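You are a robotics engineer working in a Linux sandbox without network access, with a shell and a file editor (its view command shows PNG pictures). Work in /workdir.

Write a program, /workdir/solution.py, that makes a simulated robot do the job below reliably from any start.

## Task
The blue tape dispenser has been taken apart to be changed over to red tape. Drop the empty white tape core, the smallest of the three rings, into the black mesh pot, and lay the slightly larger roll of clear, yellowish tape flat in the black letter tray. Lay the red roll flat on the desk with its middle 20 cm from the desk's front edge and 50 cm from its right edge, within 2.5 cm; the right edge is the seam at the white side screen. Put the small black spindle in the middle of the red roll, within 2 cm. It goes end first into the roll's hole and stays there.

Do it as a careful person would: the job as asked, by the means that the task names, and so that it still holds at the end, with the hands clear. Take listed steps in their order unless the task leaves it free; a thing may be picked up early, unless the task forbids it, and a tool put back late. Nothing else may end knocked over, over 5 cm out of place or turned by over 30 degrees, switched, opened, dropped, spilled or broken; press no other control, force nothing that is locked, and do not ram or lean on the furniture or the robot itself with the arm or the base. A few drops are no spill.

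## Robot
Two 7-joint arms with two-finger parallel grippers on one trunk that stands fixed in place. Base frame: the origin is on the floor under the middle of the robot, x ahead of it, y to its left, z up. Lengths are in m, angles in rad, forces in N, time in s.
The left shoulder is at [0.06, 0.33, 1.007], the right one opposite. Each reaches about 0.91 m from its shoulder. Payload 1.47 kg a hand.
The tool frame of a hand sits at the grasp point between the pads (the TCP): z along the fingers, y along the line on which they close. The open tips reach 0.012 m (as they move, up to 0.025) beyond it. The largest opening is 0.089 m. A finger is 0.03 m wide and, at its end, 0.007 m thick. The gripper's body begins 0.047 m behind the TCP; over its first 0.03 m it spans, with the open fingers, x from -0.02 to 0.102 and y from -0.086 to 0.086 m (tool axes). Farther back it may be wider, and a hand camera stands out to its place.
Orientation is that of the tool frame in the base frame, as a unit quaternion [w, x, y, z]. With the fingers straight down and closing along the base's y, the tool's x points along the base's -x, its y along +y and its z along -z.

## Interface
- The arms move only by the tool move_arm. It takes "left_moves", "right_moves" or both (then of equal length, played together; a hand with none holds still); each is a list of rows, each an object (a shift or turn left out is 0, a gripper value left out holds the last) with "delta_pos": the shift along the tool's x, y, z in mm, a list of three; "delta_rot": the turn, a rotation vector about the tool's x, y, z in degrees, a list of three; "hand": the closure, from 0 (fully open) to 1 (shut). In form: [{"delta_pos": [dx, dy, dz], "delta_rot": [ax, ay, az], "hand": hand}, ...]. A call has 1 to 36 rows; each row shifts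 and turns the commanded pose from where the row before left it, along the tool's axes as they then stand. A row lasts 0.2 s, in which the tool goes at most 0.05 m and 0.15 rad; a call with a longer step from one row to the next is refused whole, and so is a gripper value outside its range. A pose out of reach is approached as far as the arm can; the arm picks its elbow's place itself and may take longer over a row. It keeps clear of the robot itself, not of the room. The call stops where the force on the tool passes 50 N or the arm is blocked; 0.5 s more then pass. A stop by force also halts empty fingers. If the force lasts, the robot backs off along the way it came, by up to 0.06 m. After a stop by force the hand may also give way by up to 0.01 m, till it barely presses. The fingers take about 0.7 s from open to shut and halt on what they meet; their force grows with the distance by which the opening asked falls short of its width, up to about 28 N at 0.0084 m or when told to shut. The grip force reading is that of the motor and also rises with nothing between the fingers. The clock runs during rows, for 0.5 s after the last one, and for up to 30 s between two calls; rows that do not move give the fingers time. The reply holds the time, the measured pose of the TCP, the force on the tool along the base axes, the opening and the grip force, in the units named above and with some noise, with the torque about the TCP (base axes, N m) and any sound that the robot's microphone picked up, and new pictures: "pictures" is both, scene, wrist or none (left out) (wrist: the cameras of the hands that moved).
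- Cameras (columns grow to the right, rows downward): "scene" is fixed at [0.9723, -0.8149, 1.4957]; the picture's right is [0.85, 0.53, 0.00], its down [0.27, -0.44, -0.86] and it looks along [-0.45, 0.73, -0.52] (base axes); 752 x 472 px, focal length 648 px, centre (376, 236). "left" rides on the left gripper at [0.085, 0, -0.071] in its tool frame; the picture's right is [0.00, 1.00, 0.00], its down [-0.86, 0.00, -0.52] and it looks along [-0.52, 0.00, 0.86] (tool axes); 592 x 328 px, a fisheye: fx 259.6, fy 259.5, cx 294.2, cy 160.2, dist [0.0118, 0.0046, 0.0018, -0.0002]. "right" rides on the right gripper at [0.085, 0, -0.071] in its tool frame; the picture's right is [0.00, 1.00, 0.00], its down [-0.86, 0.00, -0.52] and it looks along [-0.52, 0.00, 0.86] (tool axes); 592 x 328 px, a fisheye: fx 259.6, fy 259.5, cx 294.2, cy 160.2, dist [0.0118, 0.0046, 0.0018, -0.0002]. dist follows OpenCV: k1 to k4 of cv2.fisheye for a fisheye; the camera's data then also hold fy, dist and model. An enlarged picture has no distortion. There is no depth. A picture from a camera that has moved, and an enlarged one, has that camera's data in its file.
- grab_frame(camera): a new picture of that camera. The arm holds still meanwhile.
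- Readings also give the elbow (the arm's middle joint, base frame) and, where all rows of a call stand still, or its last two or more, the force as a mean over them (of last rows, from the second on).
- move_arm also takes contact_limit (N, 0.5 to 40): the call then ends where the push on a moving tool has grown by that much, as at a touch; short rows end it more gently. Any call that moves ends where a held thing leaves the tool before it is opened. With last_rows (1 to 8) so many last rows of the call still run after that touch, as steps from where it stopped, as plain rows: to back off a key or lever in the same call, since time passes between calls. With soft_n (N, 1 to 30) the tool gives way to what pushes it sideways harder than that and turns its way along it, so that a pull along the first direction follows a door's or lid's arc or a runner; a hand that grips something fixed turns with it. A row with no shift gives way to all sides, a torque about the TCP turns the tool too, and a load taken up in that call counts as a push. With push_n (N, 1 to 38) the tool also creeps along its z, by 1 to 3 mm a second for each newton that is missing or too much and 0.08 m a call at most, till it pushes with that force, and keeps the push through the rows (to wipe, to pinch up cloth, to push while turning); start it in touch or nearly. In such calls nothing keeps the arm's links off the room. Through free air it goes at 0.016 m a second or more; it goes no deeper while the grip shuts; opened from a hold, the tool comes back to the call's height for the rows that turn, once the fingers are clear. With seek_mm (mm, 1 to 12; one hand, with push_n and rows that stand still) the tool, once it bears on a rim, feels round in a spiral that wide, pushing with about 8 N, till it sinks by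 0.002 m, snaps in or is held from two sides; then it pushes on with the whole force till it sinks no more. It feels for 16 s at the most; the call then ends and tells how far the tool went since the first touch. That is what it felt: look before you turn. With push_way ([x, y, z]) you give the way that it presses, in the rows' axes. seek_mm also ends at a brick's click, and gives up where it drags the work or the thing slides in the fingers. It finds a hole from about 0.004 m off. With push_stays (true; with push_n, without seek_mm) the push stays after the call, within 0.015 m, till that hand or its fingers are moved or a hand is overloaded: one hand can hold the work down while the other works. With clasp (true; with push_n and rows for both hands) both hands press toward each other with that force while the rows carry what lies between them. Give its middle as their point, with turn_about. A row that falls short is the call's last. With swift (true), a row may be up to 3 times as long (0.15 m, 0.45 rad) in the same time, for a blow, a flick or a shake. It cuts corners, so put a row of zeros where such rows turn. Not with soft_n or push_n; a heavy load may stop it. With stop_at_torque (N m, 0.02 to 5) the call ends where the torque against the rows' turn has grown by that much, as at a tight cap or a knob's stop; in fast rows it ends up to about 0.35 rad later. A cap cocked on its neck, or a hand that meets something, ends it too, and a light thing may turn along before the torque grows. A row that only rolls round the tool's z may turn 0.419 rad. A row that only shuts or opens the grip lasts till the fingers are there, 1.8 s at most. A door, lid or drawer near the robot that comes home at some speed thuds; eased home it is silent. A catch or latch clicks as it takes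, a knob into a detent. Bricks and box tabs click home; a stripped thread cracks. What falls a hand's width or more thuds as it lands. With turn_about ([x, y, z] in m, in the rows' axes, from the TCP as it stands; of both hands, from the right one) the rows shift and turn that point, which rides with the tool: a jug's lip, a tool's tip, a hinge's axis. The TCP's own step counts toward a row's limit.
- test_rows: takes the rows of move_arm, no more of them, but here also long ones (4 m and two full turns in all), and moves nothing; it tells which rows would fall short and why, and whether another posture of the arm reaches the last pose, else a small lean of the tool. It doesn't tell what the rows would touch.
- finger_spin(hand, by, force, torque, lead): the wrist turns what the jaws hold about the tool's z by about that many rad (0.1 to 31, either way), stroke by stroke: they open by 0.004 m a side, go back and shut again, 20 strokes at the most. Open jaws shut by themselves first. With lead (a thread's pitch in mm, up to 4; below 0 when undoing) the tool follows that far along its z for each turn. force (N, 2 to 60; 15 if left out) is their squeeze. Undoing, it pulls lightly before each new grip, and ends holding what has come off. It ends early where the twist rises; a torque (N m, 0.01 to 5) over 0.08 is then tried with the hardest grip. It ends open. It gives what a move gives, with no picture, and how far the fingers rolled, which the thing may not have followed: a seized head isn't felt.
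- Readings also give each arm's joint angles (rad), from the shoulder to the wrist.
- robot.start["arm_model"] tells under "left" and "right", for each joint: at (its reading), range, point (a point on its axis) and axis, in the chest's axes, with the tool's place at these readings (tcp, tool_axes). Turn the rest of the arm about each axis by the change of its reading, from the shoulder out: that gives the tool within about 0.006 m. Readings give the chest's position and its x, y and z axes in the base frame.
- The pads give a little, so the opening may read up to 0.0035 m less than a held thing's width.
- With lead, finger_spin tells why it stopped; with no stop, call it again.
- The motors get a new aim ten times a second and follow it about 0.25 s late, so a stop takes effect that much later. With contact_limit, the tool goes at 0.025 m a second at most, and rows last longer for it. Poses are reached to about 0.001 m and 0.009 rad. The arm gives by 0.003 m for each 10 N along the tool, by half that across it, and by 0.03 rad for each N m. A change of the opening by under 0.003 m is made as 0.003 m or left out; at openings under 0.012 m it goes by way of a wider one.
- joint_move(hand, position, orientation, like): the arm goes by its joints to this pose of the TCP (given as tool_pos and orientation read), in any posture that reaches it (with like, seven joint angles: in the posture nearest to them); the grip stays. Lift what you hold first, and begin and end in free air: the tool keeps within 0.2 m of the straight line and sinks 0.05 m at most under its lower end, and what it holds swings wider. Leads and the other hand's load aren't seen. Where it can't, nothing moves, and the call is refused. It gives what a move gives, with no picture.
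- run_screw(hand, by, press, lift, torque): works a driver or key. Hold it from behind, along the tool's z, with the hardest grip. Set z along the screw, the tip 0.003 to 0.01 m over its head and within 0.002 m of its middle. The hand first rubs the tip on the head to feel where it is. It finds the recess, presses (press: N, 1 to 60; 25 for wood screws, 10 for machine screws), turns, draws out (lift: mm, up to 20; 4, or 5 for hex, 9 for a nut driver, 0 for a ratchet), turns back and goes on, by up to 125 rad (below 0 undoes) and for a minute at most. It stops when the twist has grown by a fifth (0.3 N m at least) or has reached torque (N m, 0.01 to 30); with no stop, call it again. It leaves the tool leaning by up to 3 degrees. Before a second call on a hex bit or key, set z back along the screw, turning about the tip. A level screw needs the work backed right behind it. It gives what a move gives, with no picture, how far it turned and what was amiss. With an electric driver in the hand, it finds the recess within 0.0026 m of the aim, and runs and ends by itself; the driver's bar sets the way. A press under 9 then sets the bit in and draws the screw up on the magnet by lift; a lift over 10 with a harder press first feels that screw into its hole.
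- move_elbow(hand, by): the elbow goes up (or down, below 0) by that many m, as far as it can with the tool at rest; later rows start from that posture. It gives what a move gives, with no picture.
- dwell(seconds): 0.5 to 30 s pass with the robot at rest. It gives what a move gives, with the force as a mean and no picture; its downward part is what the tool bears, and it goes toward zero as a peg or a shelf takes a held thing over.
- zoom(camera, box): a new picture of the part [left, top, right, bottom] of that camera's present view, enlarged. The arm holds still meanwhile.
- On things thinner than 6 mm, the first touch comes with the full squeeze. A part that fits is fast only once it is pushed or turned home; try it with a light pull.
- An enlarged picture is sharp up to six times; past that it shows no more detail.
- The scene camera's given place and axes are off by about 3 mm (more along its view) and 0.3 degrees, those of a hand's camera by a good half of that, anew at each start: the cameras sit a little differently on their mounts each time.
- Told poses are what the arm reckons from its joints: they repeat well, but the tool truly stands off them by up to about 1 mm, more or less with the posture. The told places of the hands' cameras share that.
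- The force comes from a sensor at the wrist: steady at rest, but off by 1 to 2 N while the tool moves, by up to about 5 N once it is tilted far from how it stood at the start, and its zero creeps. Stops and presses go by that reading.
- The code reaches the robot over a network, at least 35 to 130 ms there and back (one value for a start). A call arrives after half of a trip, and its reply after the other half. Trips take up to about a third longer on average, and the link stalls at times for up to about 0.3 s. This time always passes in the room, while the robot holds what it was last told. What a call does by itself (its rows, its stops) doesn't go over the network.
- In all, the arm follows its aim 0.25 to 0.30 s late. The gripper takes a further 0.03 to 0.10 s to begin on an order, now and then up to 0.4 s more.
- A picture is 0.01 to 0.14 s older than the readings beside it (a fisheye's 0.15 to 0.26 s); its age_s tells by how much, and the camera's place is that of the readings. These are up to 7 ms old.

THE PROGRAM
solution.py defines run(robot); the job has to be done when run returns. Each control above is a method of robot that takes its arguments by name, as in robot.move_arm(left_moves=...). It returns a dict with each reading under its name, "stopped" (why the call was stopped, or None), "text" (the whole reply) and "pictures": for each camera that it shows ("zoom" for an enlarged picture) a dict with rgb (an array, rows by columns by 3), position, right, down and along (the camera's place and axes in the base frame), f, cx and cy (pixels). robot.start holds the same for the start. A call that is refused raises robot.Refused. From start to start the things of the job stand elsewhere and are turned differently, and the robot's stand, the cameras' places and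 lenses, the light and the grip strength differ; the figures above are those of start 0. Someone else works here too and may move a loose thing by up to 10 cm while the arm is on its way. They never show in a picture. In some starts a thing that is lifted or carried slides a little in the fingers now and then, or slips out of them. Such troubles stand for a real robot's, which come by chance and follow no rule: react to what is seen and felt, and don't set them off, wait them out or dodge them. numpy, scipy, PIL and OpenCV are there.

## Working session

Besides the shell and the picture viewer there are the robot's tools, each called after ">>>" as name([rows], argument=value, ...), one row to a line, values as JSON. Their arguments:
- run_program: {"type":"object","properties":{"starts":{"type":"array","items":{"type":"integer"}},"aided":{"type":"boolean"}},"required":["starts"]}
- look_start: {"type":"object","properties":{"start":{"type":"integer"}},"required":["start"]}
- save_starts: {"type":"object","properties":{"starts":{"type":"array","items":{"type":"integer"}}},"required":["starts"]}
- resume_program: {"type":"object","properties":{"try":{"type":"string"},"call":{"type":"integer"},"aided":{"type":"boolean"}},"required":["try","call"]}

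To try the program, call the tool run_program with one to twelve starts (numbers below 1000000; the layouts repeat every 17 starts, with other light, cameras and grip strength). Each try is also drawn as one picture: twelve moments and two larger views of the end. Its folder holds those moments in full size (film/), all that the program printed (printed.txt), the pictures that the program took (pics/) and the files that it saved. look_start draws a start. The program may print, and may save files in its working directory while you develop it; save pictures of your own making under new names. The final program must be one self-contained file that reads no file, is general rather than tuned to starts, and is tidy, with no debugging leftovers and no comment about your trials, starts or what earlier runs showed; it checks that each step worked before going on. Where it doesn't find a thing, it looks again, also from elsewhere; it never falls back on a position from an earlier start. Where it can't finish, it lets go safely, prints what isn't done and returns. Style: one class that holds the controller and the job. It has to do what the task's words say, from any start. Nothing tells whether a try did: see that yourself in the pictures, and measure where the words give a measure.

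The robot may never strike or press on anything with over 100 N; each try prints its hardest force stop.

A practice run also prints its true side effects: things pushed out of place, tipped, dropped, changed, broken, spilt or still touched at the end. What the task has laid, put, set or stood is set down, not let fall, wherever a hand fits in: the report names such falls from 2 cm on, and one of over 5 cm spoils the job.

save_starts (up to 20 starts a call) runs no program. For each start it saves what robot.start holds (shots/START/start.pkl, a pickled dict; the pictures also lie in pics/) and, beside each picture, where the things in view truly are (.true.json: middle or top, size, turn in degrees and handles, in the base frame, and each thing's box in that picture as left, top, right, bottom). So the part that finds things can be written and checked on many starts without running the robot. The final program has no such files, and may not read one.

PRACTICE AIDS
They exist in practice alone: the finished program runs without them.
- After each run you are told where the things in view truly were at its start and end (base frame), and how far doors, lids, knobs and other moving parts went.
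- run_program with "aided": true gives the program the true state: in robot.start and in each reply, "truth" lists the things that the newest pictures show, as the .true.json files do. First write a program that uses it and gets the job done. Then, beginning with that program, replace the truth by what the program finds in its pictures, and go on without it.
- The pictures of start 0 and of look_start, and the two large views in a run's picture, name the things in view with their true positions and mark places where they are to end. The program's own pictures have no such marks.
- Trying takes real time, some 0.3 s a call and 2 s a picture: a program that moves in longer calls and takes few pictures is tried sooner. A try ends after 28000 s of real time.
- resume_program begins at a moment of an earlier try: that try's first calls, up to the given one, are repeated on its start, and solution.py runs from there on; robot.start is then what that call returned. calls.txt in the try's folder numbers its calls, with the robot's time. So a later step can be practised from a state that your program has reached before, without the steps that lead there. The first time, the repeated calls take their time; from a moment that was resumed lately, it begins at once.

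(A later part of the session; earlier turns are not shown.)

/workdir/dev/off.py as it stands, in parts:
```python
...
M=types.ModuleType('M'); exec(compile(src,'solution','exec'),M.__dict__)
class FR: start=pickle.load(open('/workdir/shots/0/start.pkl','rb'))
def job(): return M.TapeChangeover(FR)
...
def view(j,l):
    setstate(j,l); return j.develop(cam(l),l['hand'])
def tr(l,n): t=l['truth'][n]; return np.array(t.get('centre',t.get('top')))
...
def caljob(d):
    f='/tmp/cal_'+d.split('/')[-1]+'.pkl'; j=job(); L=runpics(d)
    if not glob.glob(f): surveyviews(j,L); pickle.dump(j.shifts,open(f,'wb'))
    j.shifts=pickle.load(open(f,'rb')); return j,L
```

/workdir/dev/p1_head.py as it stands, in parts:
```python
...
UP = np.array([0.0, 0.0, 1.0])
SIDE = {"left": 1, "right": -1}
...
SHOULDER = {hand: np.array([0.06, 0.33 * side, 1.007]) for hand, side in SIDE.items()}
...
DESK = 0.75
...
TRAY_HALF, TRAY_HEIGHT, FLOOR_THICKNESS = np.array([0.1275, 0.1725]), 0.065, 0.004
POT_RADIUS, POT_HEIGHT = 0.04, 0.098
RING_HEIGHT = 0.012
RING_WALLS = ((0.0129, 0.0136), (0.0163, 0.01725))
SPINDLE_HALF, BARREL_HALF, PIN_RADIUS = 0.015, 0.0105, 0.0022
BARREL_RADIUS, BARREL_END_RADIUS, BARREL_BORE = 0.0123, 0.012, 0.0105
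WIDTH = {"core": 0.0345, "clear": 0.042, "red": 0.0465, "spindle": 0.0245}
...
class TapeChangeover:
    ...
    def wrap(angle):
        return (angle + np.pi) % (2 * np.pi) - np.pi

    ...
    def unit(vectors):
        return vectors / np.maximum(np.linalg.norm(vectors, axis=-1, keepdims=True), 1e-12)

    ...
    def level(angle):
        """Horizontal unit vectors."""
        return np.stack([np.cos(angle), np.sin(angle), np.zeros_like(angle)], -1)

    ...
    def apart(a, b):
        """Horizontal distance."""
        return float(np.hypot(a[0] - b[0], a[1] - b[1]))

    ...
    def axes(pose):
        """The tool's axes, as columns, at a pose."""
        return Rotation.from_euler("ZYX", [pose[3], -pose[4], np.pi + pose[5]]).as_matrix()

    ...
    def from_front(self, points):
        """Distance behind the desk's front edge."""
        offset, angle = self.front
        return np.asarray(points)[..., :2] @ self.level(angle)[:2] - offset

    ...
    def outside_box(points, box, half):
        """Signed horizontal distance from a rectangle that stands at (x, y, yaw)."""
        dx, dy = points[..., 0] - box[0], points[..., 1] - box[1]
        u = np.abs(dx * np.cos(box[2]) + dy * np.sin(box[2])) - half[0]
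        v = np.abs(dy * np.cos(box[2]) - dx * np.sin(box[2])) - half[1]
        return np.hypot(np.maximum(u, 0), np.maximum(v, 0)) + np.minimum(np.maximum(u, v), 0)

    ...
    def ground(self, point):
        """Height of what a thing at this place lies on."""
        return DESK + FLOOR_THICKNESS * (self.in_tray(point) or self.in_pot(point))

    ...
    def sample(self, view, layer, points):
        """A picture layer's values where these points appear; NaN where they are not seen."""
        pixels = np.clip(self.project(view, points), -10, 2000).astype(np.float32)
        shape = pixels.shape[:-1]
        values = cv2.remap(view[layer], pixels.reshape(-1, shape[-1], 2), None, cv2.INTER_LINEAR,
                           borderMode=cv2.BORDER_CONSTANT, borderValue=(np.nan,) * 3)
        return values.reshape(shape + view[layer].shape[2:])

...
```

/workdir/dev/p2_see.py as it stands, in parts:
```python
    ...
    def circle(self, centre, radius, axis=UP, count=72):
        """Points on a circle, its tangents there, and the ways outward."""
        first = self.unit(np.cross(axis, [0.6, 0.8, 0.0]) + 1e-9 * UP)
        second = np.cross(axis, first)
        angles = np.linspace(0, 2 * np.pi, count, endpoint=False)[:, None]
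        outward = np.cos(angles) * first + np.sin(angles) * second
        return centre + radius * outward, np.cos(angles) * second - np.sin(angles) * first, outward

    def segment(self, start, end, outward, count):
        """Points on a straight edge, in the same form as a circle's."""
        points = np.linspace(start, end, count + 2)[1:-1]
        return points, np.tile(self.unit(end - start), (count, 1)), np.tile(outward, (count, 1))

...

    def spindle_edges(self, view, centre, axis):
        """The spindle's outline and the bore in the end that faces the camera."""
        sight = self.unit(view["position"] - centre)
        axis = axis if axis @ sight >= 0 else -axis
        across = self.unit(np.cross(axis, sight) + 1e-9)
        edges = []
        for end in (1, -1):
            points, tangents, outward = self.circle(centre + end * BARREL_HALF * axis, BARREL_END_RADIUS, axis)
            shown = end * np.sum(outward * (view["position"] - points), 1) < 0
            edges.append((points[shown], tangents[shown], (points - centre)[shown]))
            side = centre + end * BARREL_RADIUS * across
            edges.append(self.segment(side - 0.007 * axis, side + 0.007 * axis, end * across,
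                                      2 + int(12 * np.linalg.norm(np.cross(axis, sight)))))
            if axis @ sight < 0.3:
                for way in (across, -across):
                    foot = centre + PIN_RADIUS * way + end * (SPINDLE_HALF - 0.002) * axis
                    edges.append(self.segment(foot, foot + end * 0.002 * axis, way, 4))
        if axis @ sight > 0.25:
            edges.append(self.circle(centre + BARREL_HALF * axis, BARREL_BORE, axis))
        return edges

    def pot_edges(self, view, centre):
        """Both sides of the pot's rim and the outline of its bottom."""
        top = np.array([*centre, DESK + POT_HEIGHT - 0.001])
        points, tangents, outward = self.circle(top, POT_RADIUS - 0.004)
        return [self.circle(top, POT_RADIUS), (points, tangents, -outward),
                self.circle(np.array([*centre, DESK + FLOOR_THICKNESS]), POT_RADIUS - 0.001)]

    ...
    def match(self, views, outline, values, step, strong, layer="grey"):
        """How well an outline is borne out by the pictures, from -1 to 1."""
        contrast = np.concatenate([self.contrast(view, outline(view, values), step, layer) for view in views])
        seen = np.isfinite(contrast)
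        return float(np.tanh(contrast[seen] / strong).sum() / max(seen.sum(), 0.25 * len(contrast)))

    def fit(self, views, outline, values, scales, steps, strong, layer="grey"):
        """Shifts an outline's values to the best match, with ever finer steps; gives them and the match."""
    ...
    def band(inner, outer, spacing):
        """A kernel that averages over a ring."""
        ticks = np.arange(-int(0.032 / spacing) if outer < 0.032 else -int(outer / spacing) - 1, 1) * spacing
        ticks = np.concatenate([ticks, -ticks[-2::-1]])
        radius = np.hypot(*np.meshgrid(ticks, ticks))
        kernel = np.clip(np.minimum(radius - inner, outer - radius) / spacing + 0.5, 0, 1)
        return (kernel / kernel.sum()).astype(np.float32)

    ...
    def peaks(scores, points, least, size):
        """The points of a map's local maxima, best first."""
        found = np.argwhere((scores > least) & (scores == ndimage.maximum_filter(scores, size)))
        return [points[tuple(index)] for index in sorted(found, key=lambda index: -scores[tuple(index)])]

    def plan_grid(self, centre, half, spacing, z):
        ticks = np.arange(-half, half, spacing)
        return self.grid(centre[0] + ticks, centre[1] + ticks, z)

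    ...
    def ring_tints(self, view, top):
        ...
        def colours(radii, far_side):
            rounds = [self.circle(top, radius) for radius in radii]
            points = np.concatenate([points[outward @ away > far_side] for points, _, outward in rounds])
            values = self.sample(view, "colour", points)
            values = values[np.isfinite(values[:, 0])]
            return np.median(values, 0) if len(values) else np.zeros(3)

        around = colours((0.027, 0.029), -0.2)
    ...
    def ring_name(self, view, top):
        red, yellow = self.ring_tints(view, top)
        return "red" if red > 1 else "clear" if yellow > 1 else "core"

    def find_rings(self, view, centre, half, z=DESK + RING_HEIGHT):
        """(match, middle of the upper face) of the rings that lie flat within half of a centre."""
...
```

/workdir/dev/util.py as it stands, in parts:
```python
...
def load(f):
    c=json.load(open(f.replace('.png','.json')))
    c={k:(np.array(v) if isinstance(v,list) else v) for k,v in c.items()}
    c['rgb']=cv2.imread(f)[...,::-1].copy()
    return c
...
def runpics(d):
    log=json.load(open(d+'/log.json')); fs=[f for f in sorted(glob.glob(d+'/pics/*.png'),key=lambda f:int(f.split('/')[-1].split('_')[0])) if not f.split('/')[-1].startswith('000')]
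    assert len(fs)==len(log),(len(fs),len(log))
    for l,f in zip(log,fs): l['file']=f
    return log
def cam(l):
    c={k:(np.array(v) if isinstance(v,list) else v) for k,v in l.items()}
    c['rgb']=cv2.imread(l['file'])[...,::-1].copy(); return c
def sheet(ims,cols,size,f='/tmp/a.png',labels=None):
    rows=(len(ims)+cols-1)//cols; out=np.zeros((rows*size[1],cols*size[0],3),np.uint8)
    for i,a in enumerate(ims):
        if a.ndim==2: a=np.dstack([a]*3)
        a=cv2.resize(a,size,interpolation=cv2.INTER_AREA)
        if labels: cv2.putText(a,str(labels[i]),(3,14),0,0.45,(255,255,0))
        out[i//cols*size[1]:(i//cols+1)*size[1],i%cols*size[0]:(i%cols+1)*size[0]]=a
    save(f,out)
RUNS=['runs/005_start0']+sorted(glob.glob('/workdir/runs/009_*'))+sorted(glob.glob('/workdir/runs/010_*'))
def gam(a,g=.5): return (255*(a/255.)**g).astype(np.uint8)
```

```bash
cd /workdir; python3 - <<'E'
s=open('dev/p1_head.py').read()
s=s.replace("RING_WALLS = ((0.0129, 0.0136), (0.0163, 0.01725))","RING_WALLS = ((0.0128, 0.0136), (0.0161, 0.01735))")
s=s.replace("0.015, 0.0105, 0.0022","0.015, 0.0105, 0.0023").replace("0.0123, 0.012, 0.0105","0.01185, 0.01145, 0.01006")
open('dev/p1_head.py','w').write(s)
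s=open('dev/p2_see.py').read()
a=s.index("    def spindle_edges"); b=s.index("    def pot_edges")
s=s[:a]+'''    def spindle_edges(self, view, centre, axis):
        """The spindle's outline, and the bore and the pin of the end that faces the camera."""
        sight = self.unit(view["position"] - centre)
        axis = axis if axis @ sight >= 0 else -axis
        across, aslant = self.unit(np.cross(axis, sight) + 1e-9), np.linalg.norm(np.cross(axis, sight))
        edges = []
        for end in (1, -1):
            points, tangents, outward = self.circle(centre + end * BARREL_HALF * axis, BARREL_END_RADIUS, axis)
            shown = end * np.sum(outward * (view["position"] - points), 1) < 0
            edges.append((points[shown], tangents[shown], (points - centre)[shown]))
            side = centre + end * BARREL_RADIUS * across
            edges.append(self.segment(side - 0.008 * axis, side + 0.008 * axis, end * across, 2 + int(20 * aslant)))
        if axis @ sight > 0.3:
            edges.append(self.circle(centre + BARREL_HALF * axis, BARREL_BORE, axis))
        return edges

    def resting(self, place, tilt, towards):
        """Middle and axis of the spindle that rests at a place with its axis tilted towards a heading."""
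        height = max(SPINDLE_HALF * np.cos(tilt) + PIN_RADIUS * np.sin(tilt),
                     BARREL_HALF * np.cos(tilt) + BARREL_RADIUS * np.sin(tilt))
        return (np.array([*place[:2], self.ground(place) + height]),
                np.cos(tilt) * UP + np.sin(tilt) * self.level(towards))

'''+s[b:]
s=s.replace('''            return np.median(values, 0) if len(values) else np.zeros(3)
''','''            return np.median(values, 0) if len(values) > 8 else np.full(3, np.nan)
''')
s=s.replace("/ 0.05\n","/ 0.035\n")
s=s.replace('''        return "red" if red > 1 else "clear" if yellow > 1 else "core"''','''        return "red" if red > 1 else "clear" if yellow > 1 else "core" if yellow <= 1 else None''')
s=s.rstrip()+'''

    def find_spindles(self, view, centre, half, tilts):
        """(match, middle, axis) of what may be the spindle within half of a centre, at one of these tilts."""
        spacing = 0.0015
        points = self.plan_grid(centre, half + 0.03, spacing, DESK + SPINDLE_HALF)
        grey = self.sample(view, "grey", points)
        dark = np.nan_to_num(np.clip((-grey - 0.4) / 0.5, 0, 1)).astype(np.float32)
        scores = (cv2.filter2D(dark, -1, self.band(-1, 0.010, spacing))
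                  - cv2.filter2D(dark, -1, self.band(0.018, 0.026, spacing)))
        scores[self.from_front(points) < -0.005] = 0
        pixel = np.linalg.norm(view["position"] - [*centre[:2], DESK]) / view["f"]
        steps = [step for step in (0.0024, 0.0012, 0.0006, 0.0003) if step > 0.7 * pixel]
        found = []
        for guess in self.peaks(scores, points, 0.45, 15)[:3]:
            tint = self.sample(view, "colour", self.circle(guess, 0.008)[0])
            if np.median(np.abs(np.nan_to_num(tint[:, 2] - tint[:, 0]))) > 0.35:
                continue
            for tilt in tilts:
                def outline(view, values):
                    return self.spindle_edges(view, *self.resting(values, tilt, values[2]))

                def first_match(towards):
                    return self.match([view], outline, [*guess[:2], towards], 0.0024, 0.6)

                turns = sorted(np.radians(np.arange(0, 360, 30)), key=first_match)[-2:] if tilt else [0.0]
                for towards in turns:
                    values, score = self.fit([view], outline, [*guess[:2], towards], (1, 1, 120), steps, 0.6)
                    found.append((score, *self.resting(values, tilt, values[2])))
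        return sorted(found, key=lambda spindle: -spindle[0])
'''
open('dev/p2_see.py','w').write(s)
E
cat > /tmp/t12.py <<'E'
import sys; sys.path.insert(0,"/workdir/dev")
from off import *
for d in RUNS:
    j,L=caljob(d); l=[x for x in L if x['tag']=='tile'][7]
    desk=tr(l,'desk'); j.front=(desk[0]-.29,0); j.tray=np.array([*tr(l,'tray')[:2],np.radians(l['truth']['tray']['yaw'])]); j.pot=tr(l,'pot')[:2]
    t0=time.time(); out=[]
    for x in [x for x in L if x['tag']=='tile'][:8]:
        v=view(j,x)
        for s,c,a in j.find_spindles(v,v['position'],.22,[0]):
            e=j.apart(c,tr(l,'spindle'))*1000
            out.append('%.2f e%.0f'%(s,e) if e<15 else 'F%.2f(%.2f,%.2f)'%(s,*c[:2]))
    t1=time.time()
    for tag in('hover spindle','near spindle'):
        for x in[x for x in L if x['tag']==tag][-1:]:
            v=view(j,x); r=j.find_spindles(v,tr(x,'spindle'),.03,[0,.45,np.pi/2])
            out.append('|| '+' '.join('%d:%.2f'%(np.degrees(np.arccos(a[2])),s) for s,c,a in r[:4])+' e%.1f'%(j.apart(r[0][1],tr(x,'spindle'))*1000))
    print(d[-9:],' '.join(out),'t %.1f %.1f'%(t1-t0,time.time()-t1))
E
timeout 570 python3 /tmp/t12.py
```

```text
05_start0 F0.17(0.57,0.31) F0.12(0.53,0.31) F0.16(0.95,0.39) F0.14(0.87,0.47) F0.12(0.95,0.69) F0.15(0.95,0.39) 0.61 e2 F0.10(0.53,0.27) F0.09(0.55,0.24) F0.30(0.48,-0.42) F0.16(0.51,-0.43) F0.16(0.57,-0.43) F0.16(0.56,-0.42) F0.02(0.54,-0.27) F0.01(0.62,-0.18) F0.01(0.55,-0.22) F0.01(0.65,-0.31) 0.59 e0 F0.25(0.49,-0.09) F0.11(0.66,-0.11) || 0:0.60 25:0.41 25:0.39 90:0.32 e1.5 || 0:0.69 25:0.41 25:0.39 90:0.28 e1.3 t 3.8 2.1
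09_start1 F0.11(0.47,0.30) F0.22(0.96,0.69) F0.21(0.93,0.32) F0.19(0.90,0.37) F0.10(0.95,0.33) 0.49 e1 F0.12(0.44,0.24) F0.29(0.49,-0.55) F0.17(0.46,-0.19) F0.17(0.68,-0.43) F0.11(0.64,-0.27) F0.10(0.55,-0.51) F0.08(0.55,-0.27) F0.11(0.65,-0.31) F0.32(0.61,-0.16) F0.28(0.65,-0.28) F0.22(0.64,-0.25) || 0:0.64 25:0.42 25:0.40 90:0.33 e0.8 || 0:0.68 25:0.40 25:0.40 90:0.25 e0.6 t 3.0 3.8
09_start2 F0.21(0.35,0.37) F0.10(0.57,0.43) F0.10(0.60,0.47) F0.23(0.85,0.39) F0.17(0.95,0.57) F0.16(0.89,0.69) 0.68 e1 F0.23(0.95,0.02) F0.17(0.63,0.42) 0.64 e1 F0.16(0.35,0.17) F0.15(0.60,0.40) F0.29(0.60,-0.39) F0.27(0.43,-0.61) F0.14(0.35,-0.18) F0.25(0.96,-0.25) F0.18(0.95,-0.22) F0.15(0.58,-0.26) F0.23(0.95,-0.24) F0.15(0.95,0.08) F0.35(0.57,-0.07) 0.24 e13 F0.11(0.42,-0.31) || 0:0.65 25:0.43 25:0.42 90:0.33 e0.8 || 0:0.70 25:0.41 25:0.39 90:0.29 e0.8 t 3.9 1.8
09_start3 F0.18(0.67,0.51) F0.17(0.67,0.45) F0.16(0.95,0.44) F0.15(0.96,0.68) F0.09(0.87,0.52) F0.05(0.64,-0.01) 0.49 e1 0.49 e1 F0.07(0.57,-0.00) F0.23(0.63,-0.33) F0.22(0.57,-0.60) F0.17(0.47,-0.56) F0.10(0.66,-0.21) F0.09(0.63,-0.27) F0.06(0.56,-0.33) F0.21(0.55,0.01) F0.13(0.63,-0.31) F0.03(0.55,-0.22) F0.24(0.44,-0.03) F0.20(0.67,-0.11) F0.15(0.66,-0.14) || 0:0.58 25:0.43 25:0.41 90:0.32 e0.7 || 0:0.70 25:0.42 25:0.42 90:0.27 e0.3 t 3.2 1.8
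09_start4 F0.13(0.67,0.46) F0.20(0.95,0.39) F0.14(0.95,0.69) F0.13(0.87,0.47) F0.20(0.95,0.39) 0.58 e0 0.58 e0 F0.35(0.40,-0.37) F0.27(0.43,-0.20) F0.21(0.40,-0.35) F0.12(0.55,-0.40) F0.03(0.63,-0.18) F0.03(0.56,-0.27) F0.09(0.56,-0.16) F0.01(0.62,-0.31) 0.55 e1 F0.22(0.42,-0.30) F0.16(0.42,-0.25) || 0:0.63 25:0.42 25:0.42 90:0.32 e0.2 || 0:0.71 25:0.40 25:0.38 90:0.31 e0.8 t 2.9 1.8
09_start5 F0.14(0.49,0.30) F0.20(0.96,0.35) F0.17(0.95,0.38) F0.13(0.94,0.69) F0.14(0.94,0.37) F0.11(0.45,0.25) F0.26(0.51,-0.48) F0.22(0.45,-0.45) F0.19(0.48,-0.46) F0.37(0.72,-0.19) F0.29(0.56,-0.52) F0.03(0.64,-0.19) 0.63 e0 F0.00(0.62,-0.31) 0.55 e1 F0.25(0.51,-0.12) F0.06(0.68,-0.28) || 0:0.60 25:0.40 25:0.40 90:0.31 e0.1 || 0:0.70 25:0.40 25:0.40 90:0.29 e0.6 t 3.0 3.2
09_start6 F0.16(0.95,0.39) F0.14(0.94,0.68) F0.13(0.87,0.47) 0.56 e1 F0.18(0.94,0.39) F0.17(0.67,0.13) F0.23(0.51,-0.21) F0.21(0.53,-0.45) F0.14(0.48,-0.20) F0.25(0.64,-0.19) F0.17(0.71,-0.20) F0.01(0.56,-0.28) F0.02(0.56,-0.21) F0.02(0.63,-0.32) F0.12(0.66,-0.18) F0.11(0.40,-0.30) F0.08(0.52,-0.20) || 0:0.60 25:0.42 25:0.41 90:0.31 e0.9 || 0:0.71 25:0.43 25:0.39 90:0.30 e1.2 t 2.7 1.9
09_start7 F0.23(0.96,0.69) F0.22(0.95,0.33) F0.21(0.90,0.37) F0.17(0.96,0.32) F0.28(0.68,0.12) F0.17(0.68,0.19) F0.25(0.48,-0.42) F0.23(0.48,-0.19) F0.03(0.68,-0.22) F0.22(0.81,-0.20) F0.17(0.62,-0.19) F0.14(0.77,-0.43) 0.50 e1 F0.21(0.48,-0.19) F0.15(0.67,-0.19) F0.01(0.67,-0.29) || 0:0.56 0:0.56 25:0.39 25:0.38 e1.1 || 0:0.64 25:0.41 25:0.41 90:0.28 e1.3 t 2.7 2.7
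09_start9 F0.24(0.35,0.31) F0.19(0.35,0.37) F0.21(0.85,0.34) F0.16(0.95,0.52) F0.16(0.86,0.32) F0.23(0.96,0.02) F0.14(0.95,0.38) 0.66 e3 F0.10(0.58,0.21) F0.09(0.57,0.25) F0.24(0.42,-0.33) F0.21(0.42,-0.37) F0.20(0.42,-0.30) F0.24(0.95,-0.30) F0.17(0.95,-0.22) F0.05(0.63,-0.18) 0.28 e9 F0.27(0.95,-0.28) 0.66 e0 F0.27(0.42,-0.30) F0.24(0.66,-0.28) || 0:0.66 25:0.41 25:0.40 90:0.32 e0.8 || 0:0.70 25:0.41 25:0.40 90:0.31 e0.9 t 3.4 1.9
start1028 F0.15(0.42,0.30) F0.15(0.47,0.30) F0.09(0.45,0.33) F0.16(0.95,0.39) F0.15(0.94,0.68) F0.12(0.87,0.47) 0.64 e1 F0.15(0.95,0.38) 0.60 e0 F0.13(0.40,0.34) F0.09(0.44,0.26) F0.17(0.45,-0.19) F0.16(0.45,-0.34) F0.15(0.45,-0.31) F0.08(0.68,-0.19) F0.04(0.62,-0.18) F0.02(0.56,-0.28) F0.04(0.55,-0.24) F0.01(0.65,-0.31) F0.29(0.44,-0.09) F0.25(0.67,-0.08) F0.19(0.45,-0.30) || 0:0.58 25:0.42 25:0.41 90:0.33 e0.9 || 0:0.71 25:0.39 25:0.38 90:0.31 e1.0 t 3.7 1.8
start1030 F0.15(0.67,0.56) F0.11(0.67,0.60) F0.09(0.62,0.57) F0.17(0.95,0.43) F0.16(0.96,0.67) F0.10(0.87,0.52) 0.64 e1 0.24 e6 F0.10(0.46,0.00) F0.19(0.47,-0.56) F0.18(0.58,-0.60) F0.17(0.46,-0.19) F0.24(0.60,-0.61) F0.18(0.69,-0.20) F0.01(0.63,-0.19) F0.39(0.67,0.01) F0.13(0.62,-0.33) F0.01(0.55,-0.22) F0.37(0.68,0.00) F0.21(0.46,-0.31) F0.19(0.44,-0.06) || 0:0.66 25:0.42 25:0.41 90:0.33 e1.4 || 0:0.70 25:0.42 25:0.37 90:0.28 e2.1 t 3.1 1.7
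start1031 F0.18(0.54,0.31) F0.17(0.96,0.68) F0.13(0.58,0.37) F0.12(0.95,0.43) 0.43 e1 F0.15(0.63,0.39) F0.24(0.57,-0.60) F0.19(0.47,-0.56) F0.10(0.48,-0.20) F0.17(0.79,-0.33) F0.12(0.81,-0.20) F0.01(0.64,-0.19) F0.32(0.81,-0.08) F0.15(0.56,-0.08) F0.14(0.63,-0.32) F0.27(0.48,-0.08) F0.21(0.48,-0.29) F0.17(0.67,-0.08) || 0:0.66 25:0.44 25:0.41 90:0.33 e0.0 || 0:0.68 25:0.41 25:0.35 90:0.30 e0.8 t 2.7 3.1
start1032 F0.27(0.68,0.59) F0.22(0.35,0.31) F0.19(0.35,0.37) F0.23(0.85,0.47) F0.21(0.95,0.44) F0.12(0.95,0.63) 0.59 e2 0.63 e2 F0.33(0.65,-0.30) F0.16(0.53,-0.60) F0.02(0.36,-0.18) F0.48(0.95,-0.20) F0.07(0.65,-0.26) F0.06(0.65,-0.19) F0.24(0.95,0.08) F0.22(0.62,-0.32) F0.18(0.95,-0.19) 0.68 e2 F0.23(0.67,-0.08) F0.08(0.63,-0.28) || 0:0.63 25:0.42 25:0.41 90:0.33 e1.6 || 0:0.69 25:0.44 25:0.41 25:0.40 e1.4 t 3.8 3.5
start1033 F0.21(0.93,0.32) F0.21(0.90,0.37) F0.12(0.94,0.68) 0.27 e9 F0.10(0.59,0.14) F0.09(0.60,0.19) F0.28(0.48,-0.42) F0.19(0.48,-0.20) F0.05(0.67,-0.22) F0.17(0.55,-0.42) F0.17(0.65,-0.19) F0.14(0.81,-0.21) 0.66 e0 F0.04(0.62,-0.31) 0.24 e7 F0.21(0.48,-0.19) F0.10(0.67,-0.20) || 0:0.68 25:0.43 25:0.43 90:0.33 e0.9 || 0:0.71 25:0.39 25:0.38 90:0.30 e1.4 t 2.6 2.0
start1034 F0.21(0.35,0.37) F0.21(0.35,0.31) F0.23(0.85,0.39) F0.18(0.95,0.58) F0.17(0.89,0.69) 0.59 e1 0.55 e1 F0.14(0.35,0.18) F0.08(0.42,0.23) F0.25(0.36,-0.19) F0.23(0.43,-0.61) F0.08(0.67,-0.39) F0.22(0.95,-0.26) F0.15(0.95,-0.22) F0.02(0.63,-0.18) 0.64 e1 F0.20(0.95,0.09) F0.29(0.35,-0.31) F0.23(0.36,-0.23) F0.10(0.46,-0.30) || 0:0.60 25:0.43 25:0.41 90:0.32 e1.1 || 0:0.72 25:0.42 25:0.40 90:0.27 e1.1 t 3.6 1.9
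start1035 F0.16(0.57,0.30) F0.12(0.53,0.30) F0.18(0.96,0.35) F0.15(0.95,0.38) F0.13(0.94,0.69) F0.14(0.94,0.37) 0.61 e1 0.61 e1 F0.09(0.53,0.24) F0.18(0.48,-0.36) F0.12(0.48,-0.19) F0.03(0.67,-0.22) F0.15(0.81,-0.20) F0.02(0.63,-0.19) F0.01(0.55,-0.27) F0.32(0.81,-0.14) F0.05(0.64,-0.31) F0.22(0.48,-0.14) F0.11(0.67,-0.14) F0.04(0.67,-0.28) t 3.3 0.0
start1036 F0.26(0.59,0.31) F0.15(0.54,0.31) F0.20(0.95,0.38) F0.14(0.94,0.68) F0.12(0.87,0.47) F0.15(0.95,0.38) 0.61 e0 F0.10(0.54,0.30) F0.10(0.58,0.26) F0.25(0.41,-0.18) F0.15(0.66,-0.44) F0.02(0.68,-0.21) F0.29(0.72,-0.19) F0.25(0.65,-0.20) F0.16(0.56,-0.43) F0.09(0.72,-0.30) F0.01(0.62,-0.32) 0.65 e1 F0.32(0.40,-0.18) F0.15(0.67,-0.20) || 0:0.63 25:0.43 25:0.43 90:0.33 e0.6 || 0:0.69 25:0.40 25:0.39 90:0.29 e0.6 t 3.1 1.9
```

```bash
cd /workdir
python3 - <<'E'
import json,glob,numpy as np
for s in range(0,17,2):
    T={}
    for f in glob.glob(f'shots/{s}/pics/*.true.json'):
        d=json.load(open(f)); d=d['things'] if isinstance(d,dict) and 'things' in d else d
        for t in d: T[t['name']]=t
    c=T.get('clear tape roll'); e=T.get('tape end')
    if c and e: print(s,c['centre'],c['yaw'],c['size'],np.round(np.array(e['centre'])-c['centre'],3),e['size'],e.get('yaw'))
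E
cat > /tmp/t13.py <<'E'
import sys; sys.path.insert(0,"/workdir/dev")
from off import *
ims=[];lab=[]
for d in RUNS[1:14:3]:
    L=runpics(d)
    for tag in('near clear','done clear','held core','done core'):
        l=[x for x in L if x['tag']==tag][-1]; ims.append(gam(cam(l)['rgb'],.7)); lab.append(d[-9:]+tag)
sheet([ims[4*(i%5)+i//5] for i in range(20)],5,(330,330),labels=[lab[4*(i%5)+i//5] for i in range(20)])
E
python3 /tmp/t13.py
```

```text
(no output)
```

View /tmp/a.png

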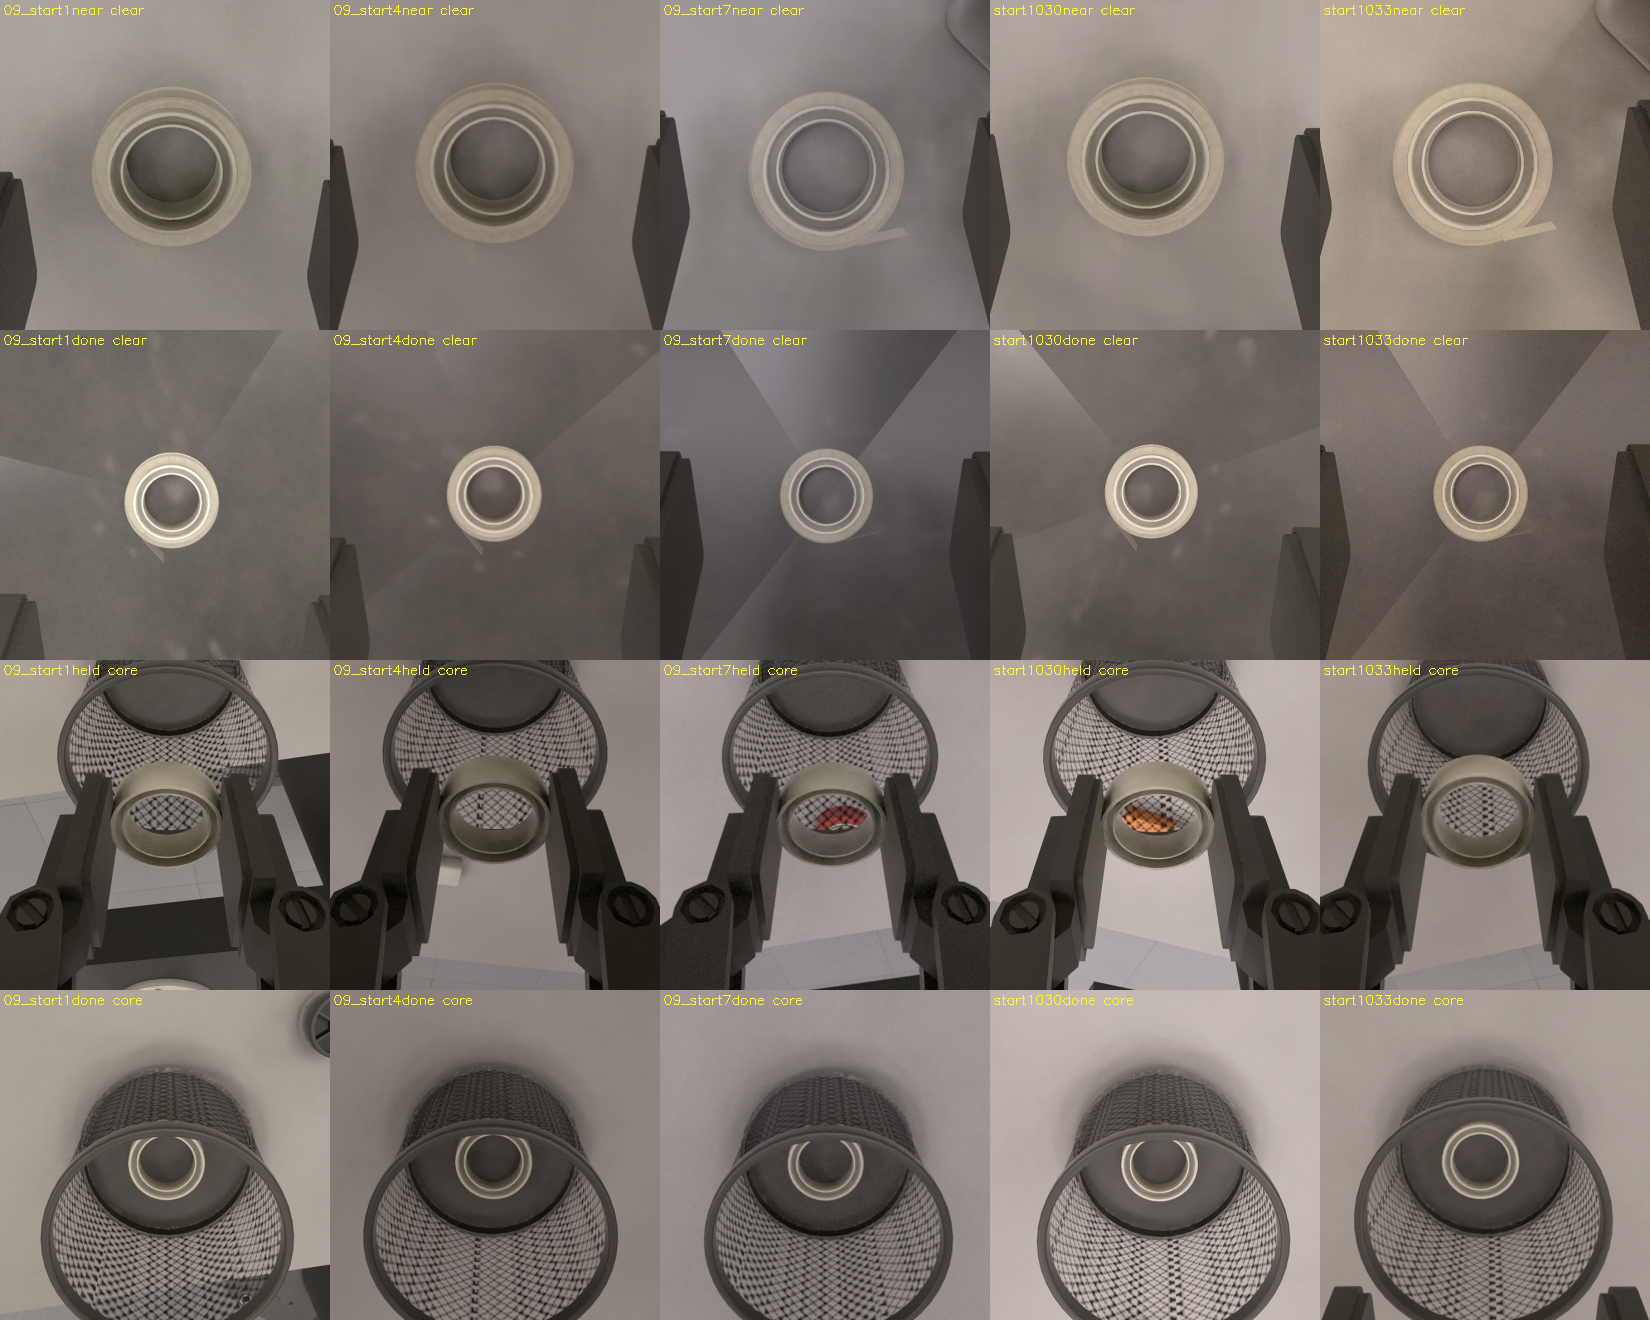

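```bash
cd /workdir; python3 - <<'E'
s=open('dev/p2_see.py').read()
s=s.replace("max(seen.sum(), 0.25 * len(contrast)))","max(seen.sum(), 0.7 * len(contrast) / len(views)))")
s=s.replace('''        dark = np.nan_to_num(np.clip((-grey - 0.4) / 0.5, 0, 1)).astype(np.float32)
        scores = (cv2.filter2D(dark, -1, self.band(-1, 0.010, spacing))
                  - cv2.filter2D(dark, -1, self.band(0.018, 0.026, spacing)))
        scores[self.from_front(points) < -0.005] = 0
''','''        dark = np.clip((-grey - 0.4) / 0.5, 0, 1)
        scores = (cv2.filter2D(np.nan_to_num(dark), -1, self.band(-1, 0.010, spacing))
                  - cv2.filter2D(np.nan_to_num(dark, nan=0.7), -1, self.band(0.018, 0.026, spacing)))
        scores[(self.from_front(points) < -0.005) | (self.outside_box(points, self.tray, TRAY_HALF) < 0.005)
               | (np.linalg.norm(points[..., :2] - self.pot, axis=-1) < POT_RADIUS + 0.005)] = 0
''')
s=s.rstrip()+'''

    def best_heading(self, view, name, place):
        """The heading at which the pads miss the spindle's ribs, or the clear roll's loose end."""
        angles = np.linspace(0, 2 * np.pi, 120, endpoint=False)
        if name == "spindle":
            spokes = place + BARREL_HALF * UP + np.linspace(0.0055, 0.009, 5)[:, None, None] * self.level(angles)
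            return np.angle(np.nansum(self.sample(view, "grey", spokes) * np.exp(6j * angles))) / 6
        tints = []
        for height in (-0.003, 0, 0.003, 0.006):
            around = place + height * UP + np.linspace(0.024, 0.029, 6)[:, None, None] * self.level(angles)
            colour = self.sample(view, "colour", around)
            tints.append(colour[..., :2].mean(-1) - colour[..., 2])
        return angles[ndimage.gaussian_filter1d(np.nan_to_num(np.min(tints, 0)).mean(0), 2, mode="wrap").argmax()]
'''
open('dev/p2_see.py','w').write(s)
E
cat > /tmp/t12.py <<'E'
import sys; sys.path.insert(0,"/workdir/dev")
from off import *
for d in RUNS:
    j,L=caljob(d); l=[x for x in L if x['tag']=='tile'][7]
    desk=tr(l,'desk'); j.front=(desk[0]-.29,0); j.tray=np.array([*tr(l,'tray')[:2],np.radians(l['truth']['tray']['yaw'])]); j.pot=tr(l,'pot')[:2]
    t0=time.time(); G=[];F=[(0,0,0)];H=[]
    for x in [x for x in L if x['tag']=='tile'][:8]:
        v=view(j,x)
        for s,c,a in j.find_spindles(v,v['position'],.22,[0]):
            e=j.apart(c,tr(l,'spindle'))*1000
            if e<15: G.append((round(s,2),round(np.degrees(j.best_heading(v,'spindle',c)))))
            else: F.append((round(s,2),*np.round(c[:2],2).tolist()))
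        for s,top in j.find_rings(v,tr(l,'clear'),.01): H.append(round(np.degrees(j.best_heading(v,'clear',top-[0,0,.006]))))
    S=[]
    for x in L:
        if x['tag'] in('hover spindle','near spindle'):
            v=view(j,x); r=j.find_spindles(v,tr(x,'spindle'),.03,[0]); S.append(round(np.degrees(j.best_heading(v,'spindle',r[0][1]))))
        if x['tag'] in('hover clear','near clear'):
            v=view(j,x); r=j.find_rings(v,tr(x,'clear'),.01); H.append(round(np.degrees(j.best_heading(v,'clear',r[0][1]-[0,0,.006]))))
    print(d[-9:],G,max(F),len(F),S,'yaw',(l['truth']['spindle']['yaw']+30)%60-30,'tab',H,l['truth']['clear']['yaw'])
E
timeout 570 python3 /tmp/t12.py
```

```text
05_start0 [(np.float64(0.61), -21), (np.float64(0.59), -21)] (np.float64(0.22), 0.94, 0.39) 5 [-20, -22] yaw -26.0 tab [0, 180, 180] -90.0
09_start1 [(np.float64(0.49), -8)] (np.float64(0.32), 0.61, -0.16) 8 [-7, -7] yaw -12.0 tab [0, 180, 180] -90.0
09_start2 [(np.float64(0.68), -11), (np.float64(0.64), -12)] (np.float64(0.36), 0.57, -0.07) 12 [-11, -13] yaw -16.0 tab [183, 180, 180] -90.0
09_start3 [(np.float64(0.49), 4), (np.float64(0.49), 4)] (np.float64(0.34), 0.47, 0.04) 7 [5, 4] yaw -1.0 tab [345, 180, 180] -90.0
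09_start4 [(np.float64(0.58), 22), (np.float64(0.58), 22), (np.float64(0.56), 21)] (np.float64(0.21), 0.94, 0.39) 6 [21, 22] yaw 17.0 tab [354, 180, 183] -90.0
09_start5 [(np.float64(0.63), -20), (np.float64(0.55), -21)] (np.float64(0.31), 0.6, -0.52) 8 [-20, -20] yaw -25.0 tab [42, 180, 180] -90.0
09_start6 [(np.float64(0.56), -8)] (np.float64(0.21), 0.94, 0.39) 5 [-8, -8] yaw -12.0 tab [354, 180, 180] -90.0
09_start7 [(np.float64(0.5), -9)] (np.float64(0.21), 0.9, 0.37) 6 [-7, -8] yaw -13.0 tab [183, 105, 147] -90.0
09_start9 [(np.float64(0.66), -18), (np.float64(0.26), 24), (np.float64(0.66), -18)] (np.float64(0.32), 0.42, -0.51) 13 [-17, -18] yaw -22.0 tab [177, 180, 99] -90.0
start1028 [(np.float64(0.64), -14), (np.float64(0.6), -15)] (np.float64(0.21), 0.94, 0.39) 5 [-15, -15] yaw -20.0 tab [348, 264, 42] -90.0
start1030 [(np.float64(0.64), 19), (np.float64(0.23), -26)] (np.float64(0.39), 0.67, 0.01) 8 [19, 19] yaw 14.0 tab [357, 180, 180] -90.0
start1031 [(np.float64(0.43), -10)] (np.float64(0.19), 0.47, -0.56) 6 [-10, -10] yaw -14.0 tab [111, 42, 72, 45] -90.0
start1032 [(np.float64(0.58), 6), (np.float64(0.63), 8), (np.float64(0.68), 10)] (np.float64(0.36), 0.65, -0.31) 10 [9, 8] yaw 4.0 tab [105, 183, 183, 108] -90.0
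start1033 [(np.float64(0.28), 3), (np.float64(0.66), -25), (np.float64(0.19), 0)] (np.float64(0.21), 0.9, 0.37) 3 [-25, -26] yaw 29.0 tab [258, 72, 45] -90.0
start1034 [(np.float64(0.59), -25), (np.float64(0.55), -25), (np.float64(0.64), -22)] (np.float64(0.38), 0.35, -0.37) 11 [-24, -24] yaw -29.0 tab [183, 180, 282] -90.0
start1035 [(np.float64(0.61), 6), (np.float64(0.61), 6)] (np.float64(0.19), 0.94, 0.39) 6 [] yaw 2.0 tab [0] -90.0
start1036 [(np.float64(0.61), -22), (np.float64(0.65), -22)] (np.float64(0.19), 0.94, 0.39) 5 [-21, -23] yaw -26.0 tab [45, 180, 180] -90.0
```

```bash
cd /workdir; python3 - <<'E'
s=open('dev/p2_see.py').read()
s=s[:s.index("    def best_heading")]+'''    def spoke_angle(self, view, centre):
        """The heading of one of the upright spindle's six spokes; its ribs are in line with them."""
        angles = np.linspace(0, 2 * np.pi, 120, endpoint=False)
        points = centre + BARREL_HALF * UP + np.linspace(0.0055, 0.009, 5)[:, None, None] * self.level(angles)
        return np.angle(np.nansum(self.sample(view, "grey", points) * np.exp(6j * angles))) / 6
'''
open('dev/p2_see.py','w').write(s)
E
cat > /tmp/t14.py <<'E'
import sys; sys.path.insert(0,"/workdir/dev")
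from off import *
np.set_printoptions(precision=3,suppress=True,linewidth=160)
S=FR.start; am=S['arm_model']; print({k:(type(v).__name__) for k,v in am['left'].items()})
for h in am:
    if h in('left','right'):
        js=[v for k,v in am[h].items() if isinstance(v,list) and isinstance(v[0],dict)][0]
        print(h,[np.round(x['range'],2).tolist() for x in js])
def fk(h,q):
    js=[v for k,v in am[h].items() if isinstance(v,list) and isinstance(v[0],dict)][0]
    p=np.array(am[h]['tcp']); R=np.array(am[h]['tool_axes']).T
    for x,a in list(zip(js,q))[::-1]:
        Q=Rotation.from_rotvec(np.array(x['axis'])*(a-x['at'])).as_matrix(); p=Q@(p-x['point'])+x['point']; R=Q@R
    return p+[0,0,1.007],R
j=job()
def like(hand,pose):
    z=j.axes(pose)[:,2]; d=pose[:3]-.247*z-M.SHOULDER[hand]; side=d-(d@z)*z; d=d-.076*side/np.linalg.norm(side)
    r=np.linalg.norm(d); A,B=.298,.351
    gam=np.arccos(np.clip((A*A+B*B-r*r)/(2*A*B),-1,1)); sh=np.arccos(np.clip((A*A+r*r-B*B)/(2*A*r),-1,1))
    az=np.arctan2(d[1],d[0]); j4=np.pi+.40-gam; j2=np.pi/2-np.arcsin(d[2]/r)-sh-.177
    spin=j.wrap(pose[3]-az)
    return [-M.SIDE[hand]*az,j2,0,j4,0,np.pi-j4-j2-pose[4]*np.cos(spin),M.SIDE[hand]*spin],r
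for hand in('left','right'):
    for pose in([.5,.2,1.02,0,.38,0],[.7,-.1,1.02,.2,.5,0],[.4,-.3,1.02,1.5,0,0],[.36,.52,1.08,0,.3,0],[.4,.3,.77,0,.7,0]):
        pose=np.array(pose,float); pose[[1,3]]*=(1 if (hand=='left')==(pose[1]>0) else -1)
        q,r=like(hand,pose); p,R=fk(hand,q); print(hand,np.array(q),'%.2f'%r,p-pose[:3],Rotation.from_matrix(R@j.axes(pose).T).as_rotvec())
E
python3 /tmp/t14.py
```

```text
{'at': 'list', 'range': 'list', 'point': 'list', 'axis': 'list', 'slides': 'list', 'tcp': 'list', 'tool_axes': 'list'}Traceback (most recent call last):
  File "/tmp/t14.py", line 7, in <module>
    js=[v for k,v in am[h].items() if isinstance(v,list) and isinstance(v[0],dict)][0]
       ~~~~~~~~~~~~~~~~~~~~~~~~~~~~~~~~~~~~~~~~~~~~~~~~~~~~~~~~~~~~~~~~~~~~~~~~~~~~^^^
IndexError: list index out of range
```

```bash
cd /workdir; python3 - <<'E'
s=open('/tmp/t14.py').read()
s=s.replace("js=[v for k,v in am[h].items() if isinstance(v,list) and isinstance(v[0],dict)][0]","js=[{k:am[h][k][i] for k in('at','range','point','axis')} for i in range(7)]")
open('/tmp/t14.py','w').write(s)
E
python3 /tmp/t14.py
```

```text
{'at': 'list', 'range': 'list', 'point': 'list', 'axis': 'list', 'slides': 'list', 'tcp': 'list', 'tool_axes': 'list'}
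left [[-3.05, 3.05], [-2.02, 2.06], [-3.05, 3.05], [-0.05, 3.16], [-3.05, 3.05], [-1.66, 3.11], [-3.05, 3.05]]
right [[-3.05, 3.05], [-2.02, 2.06], [-3.05, 3.05], [-0.05, 3.16], [-3.05, 3.05], [-1.66, 3.11], [-3.05, 3.05]]
left [ 0.364 -0.315  0.     2.338  0.     0.764  0.364] 0.37 [-0.012 -0.033 -0.003] [-0.124  0.048 -0.024]
left [0.374 0.354 0.    1.621 0.    0.674 0.174] 0.53 [-0.007 -0.018 -0.001] [-0.077  0.031 -0.021]
left [ 0.088 -0.465  0.     2.332  0.     1.275 -1.412] 0.37 [ 0. -0. -0.] [ 0.  0. -0.]
left [-0.738 -0.618  0.     2.354  0.     1.184 -0.738] 0.37 [-0.039  0.047 -0.008] [0.148 0.135 0.022]
left [ 0.076  0.37   0.     3.079  0.    -1.006  0.076] 0.16 [0.001 0.004 0.001] [-0.049  0.004 -0.018]
right [ 0.364 -0.315  0.     2.338  0.     0.764  0.364] 0.37 [-0.012  0.033 -0.003] [0.124 0.048 0.024]
right [0.374 0.354 0.    1.621 0.    0.674 0.174] 0.53 [-0.007  0.018 -0.001] [0.077 0.031 0.021]
right [ 0.088 -0.465  0.     2.332  0.     1.275 -1.412] 0.37 [ 0.  0. -0.] [-0. -0. -0.]
right [-0.738 -0.618  0.     2.354  0.     1.184 -0.738] 0.37 [-0.039 -0.047 -0.008] [-0.148  0.135 -0.022]
right [ 0.076  0.37   0.     3.079  0.    -1.006  0.076] 0.16 [ 0.001 -0.004  0.001] [0.049 0.004 0.018]
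```

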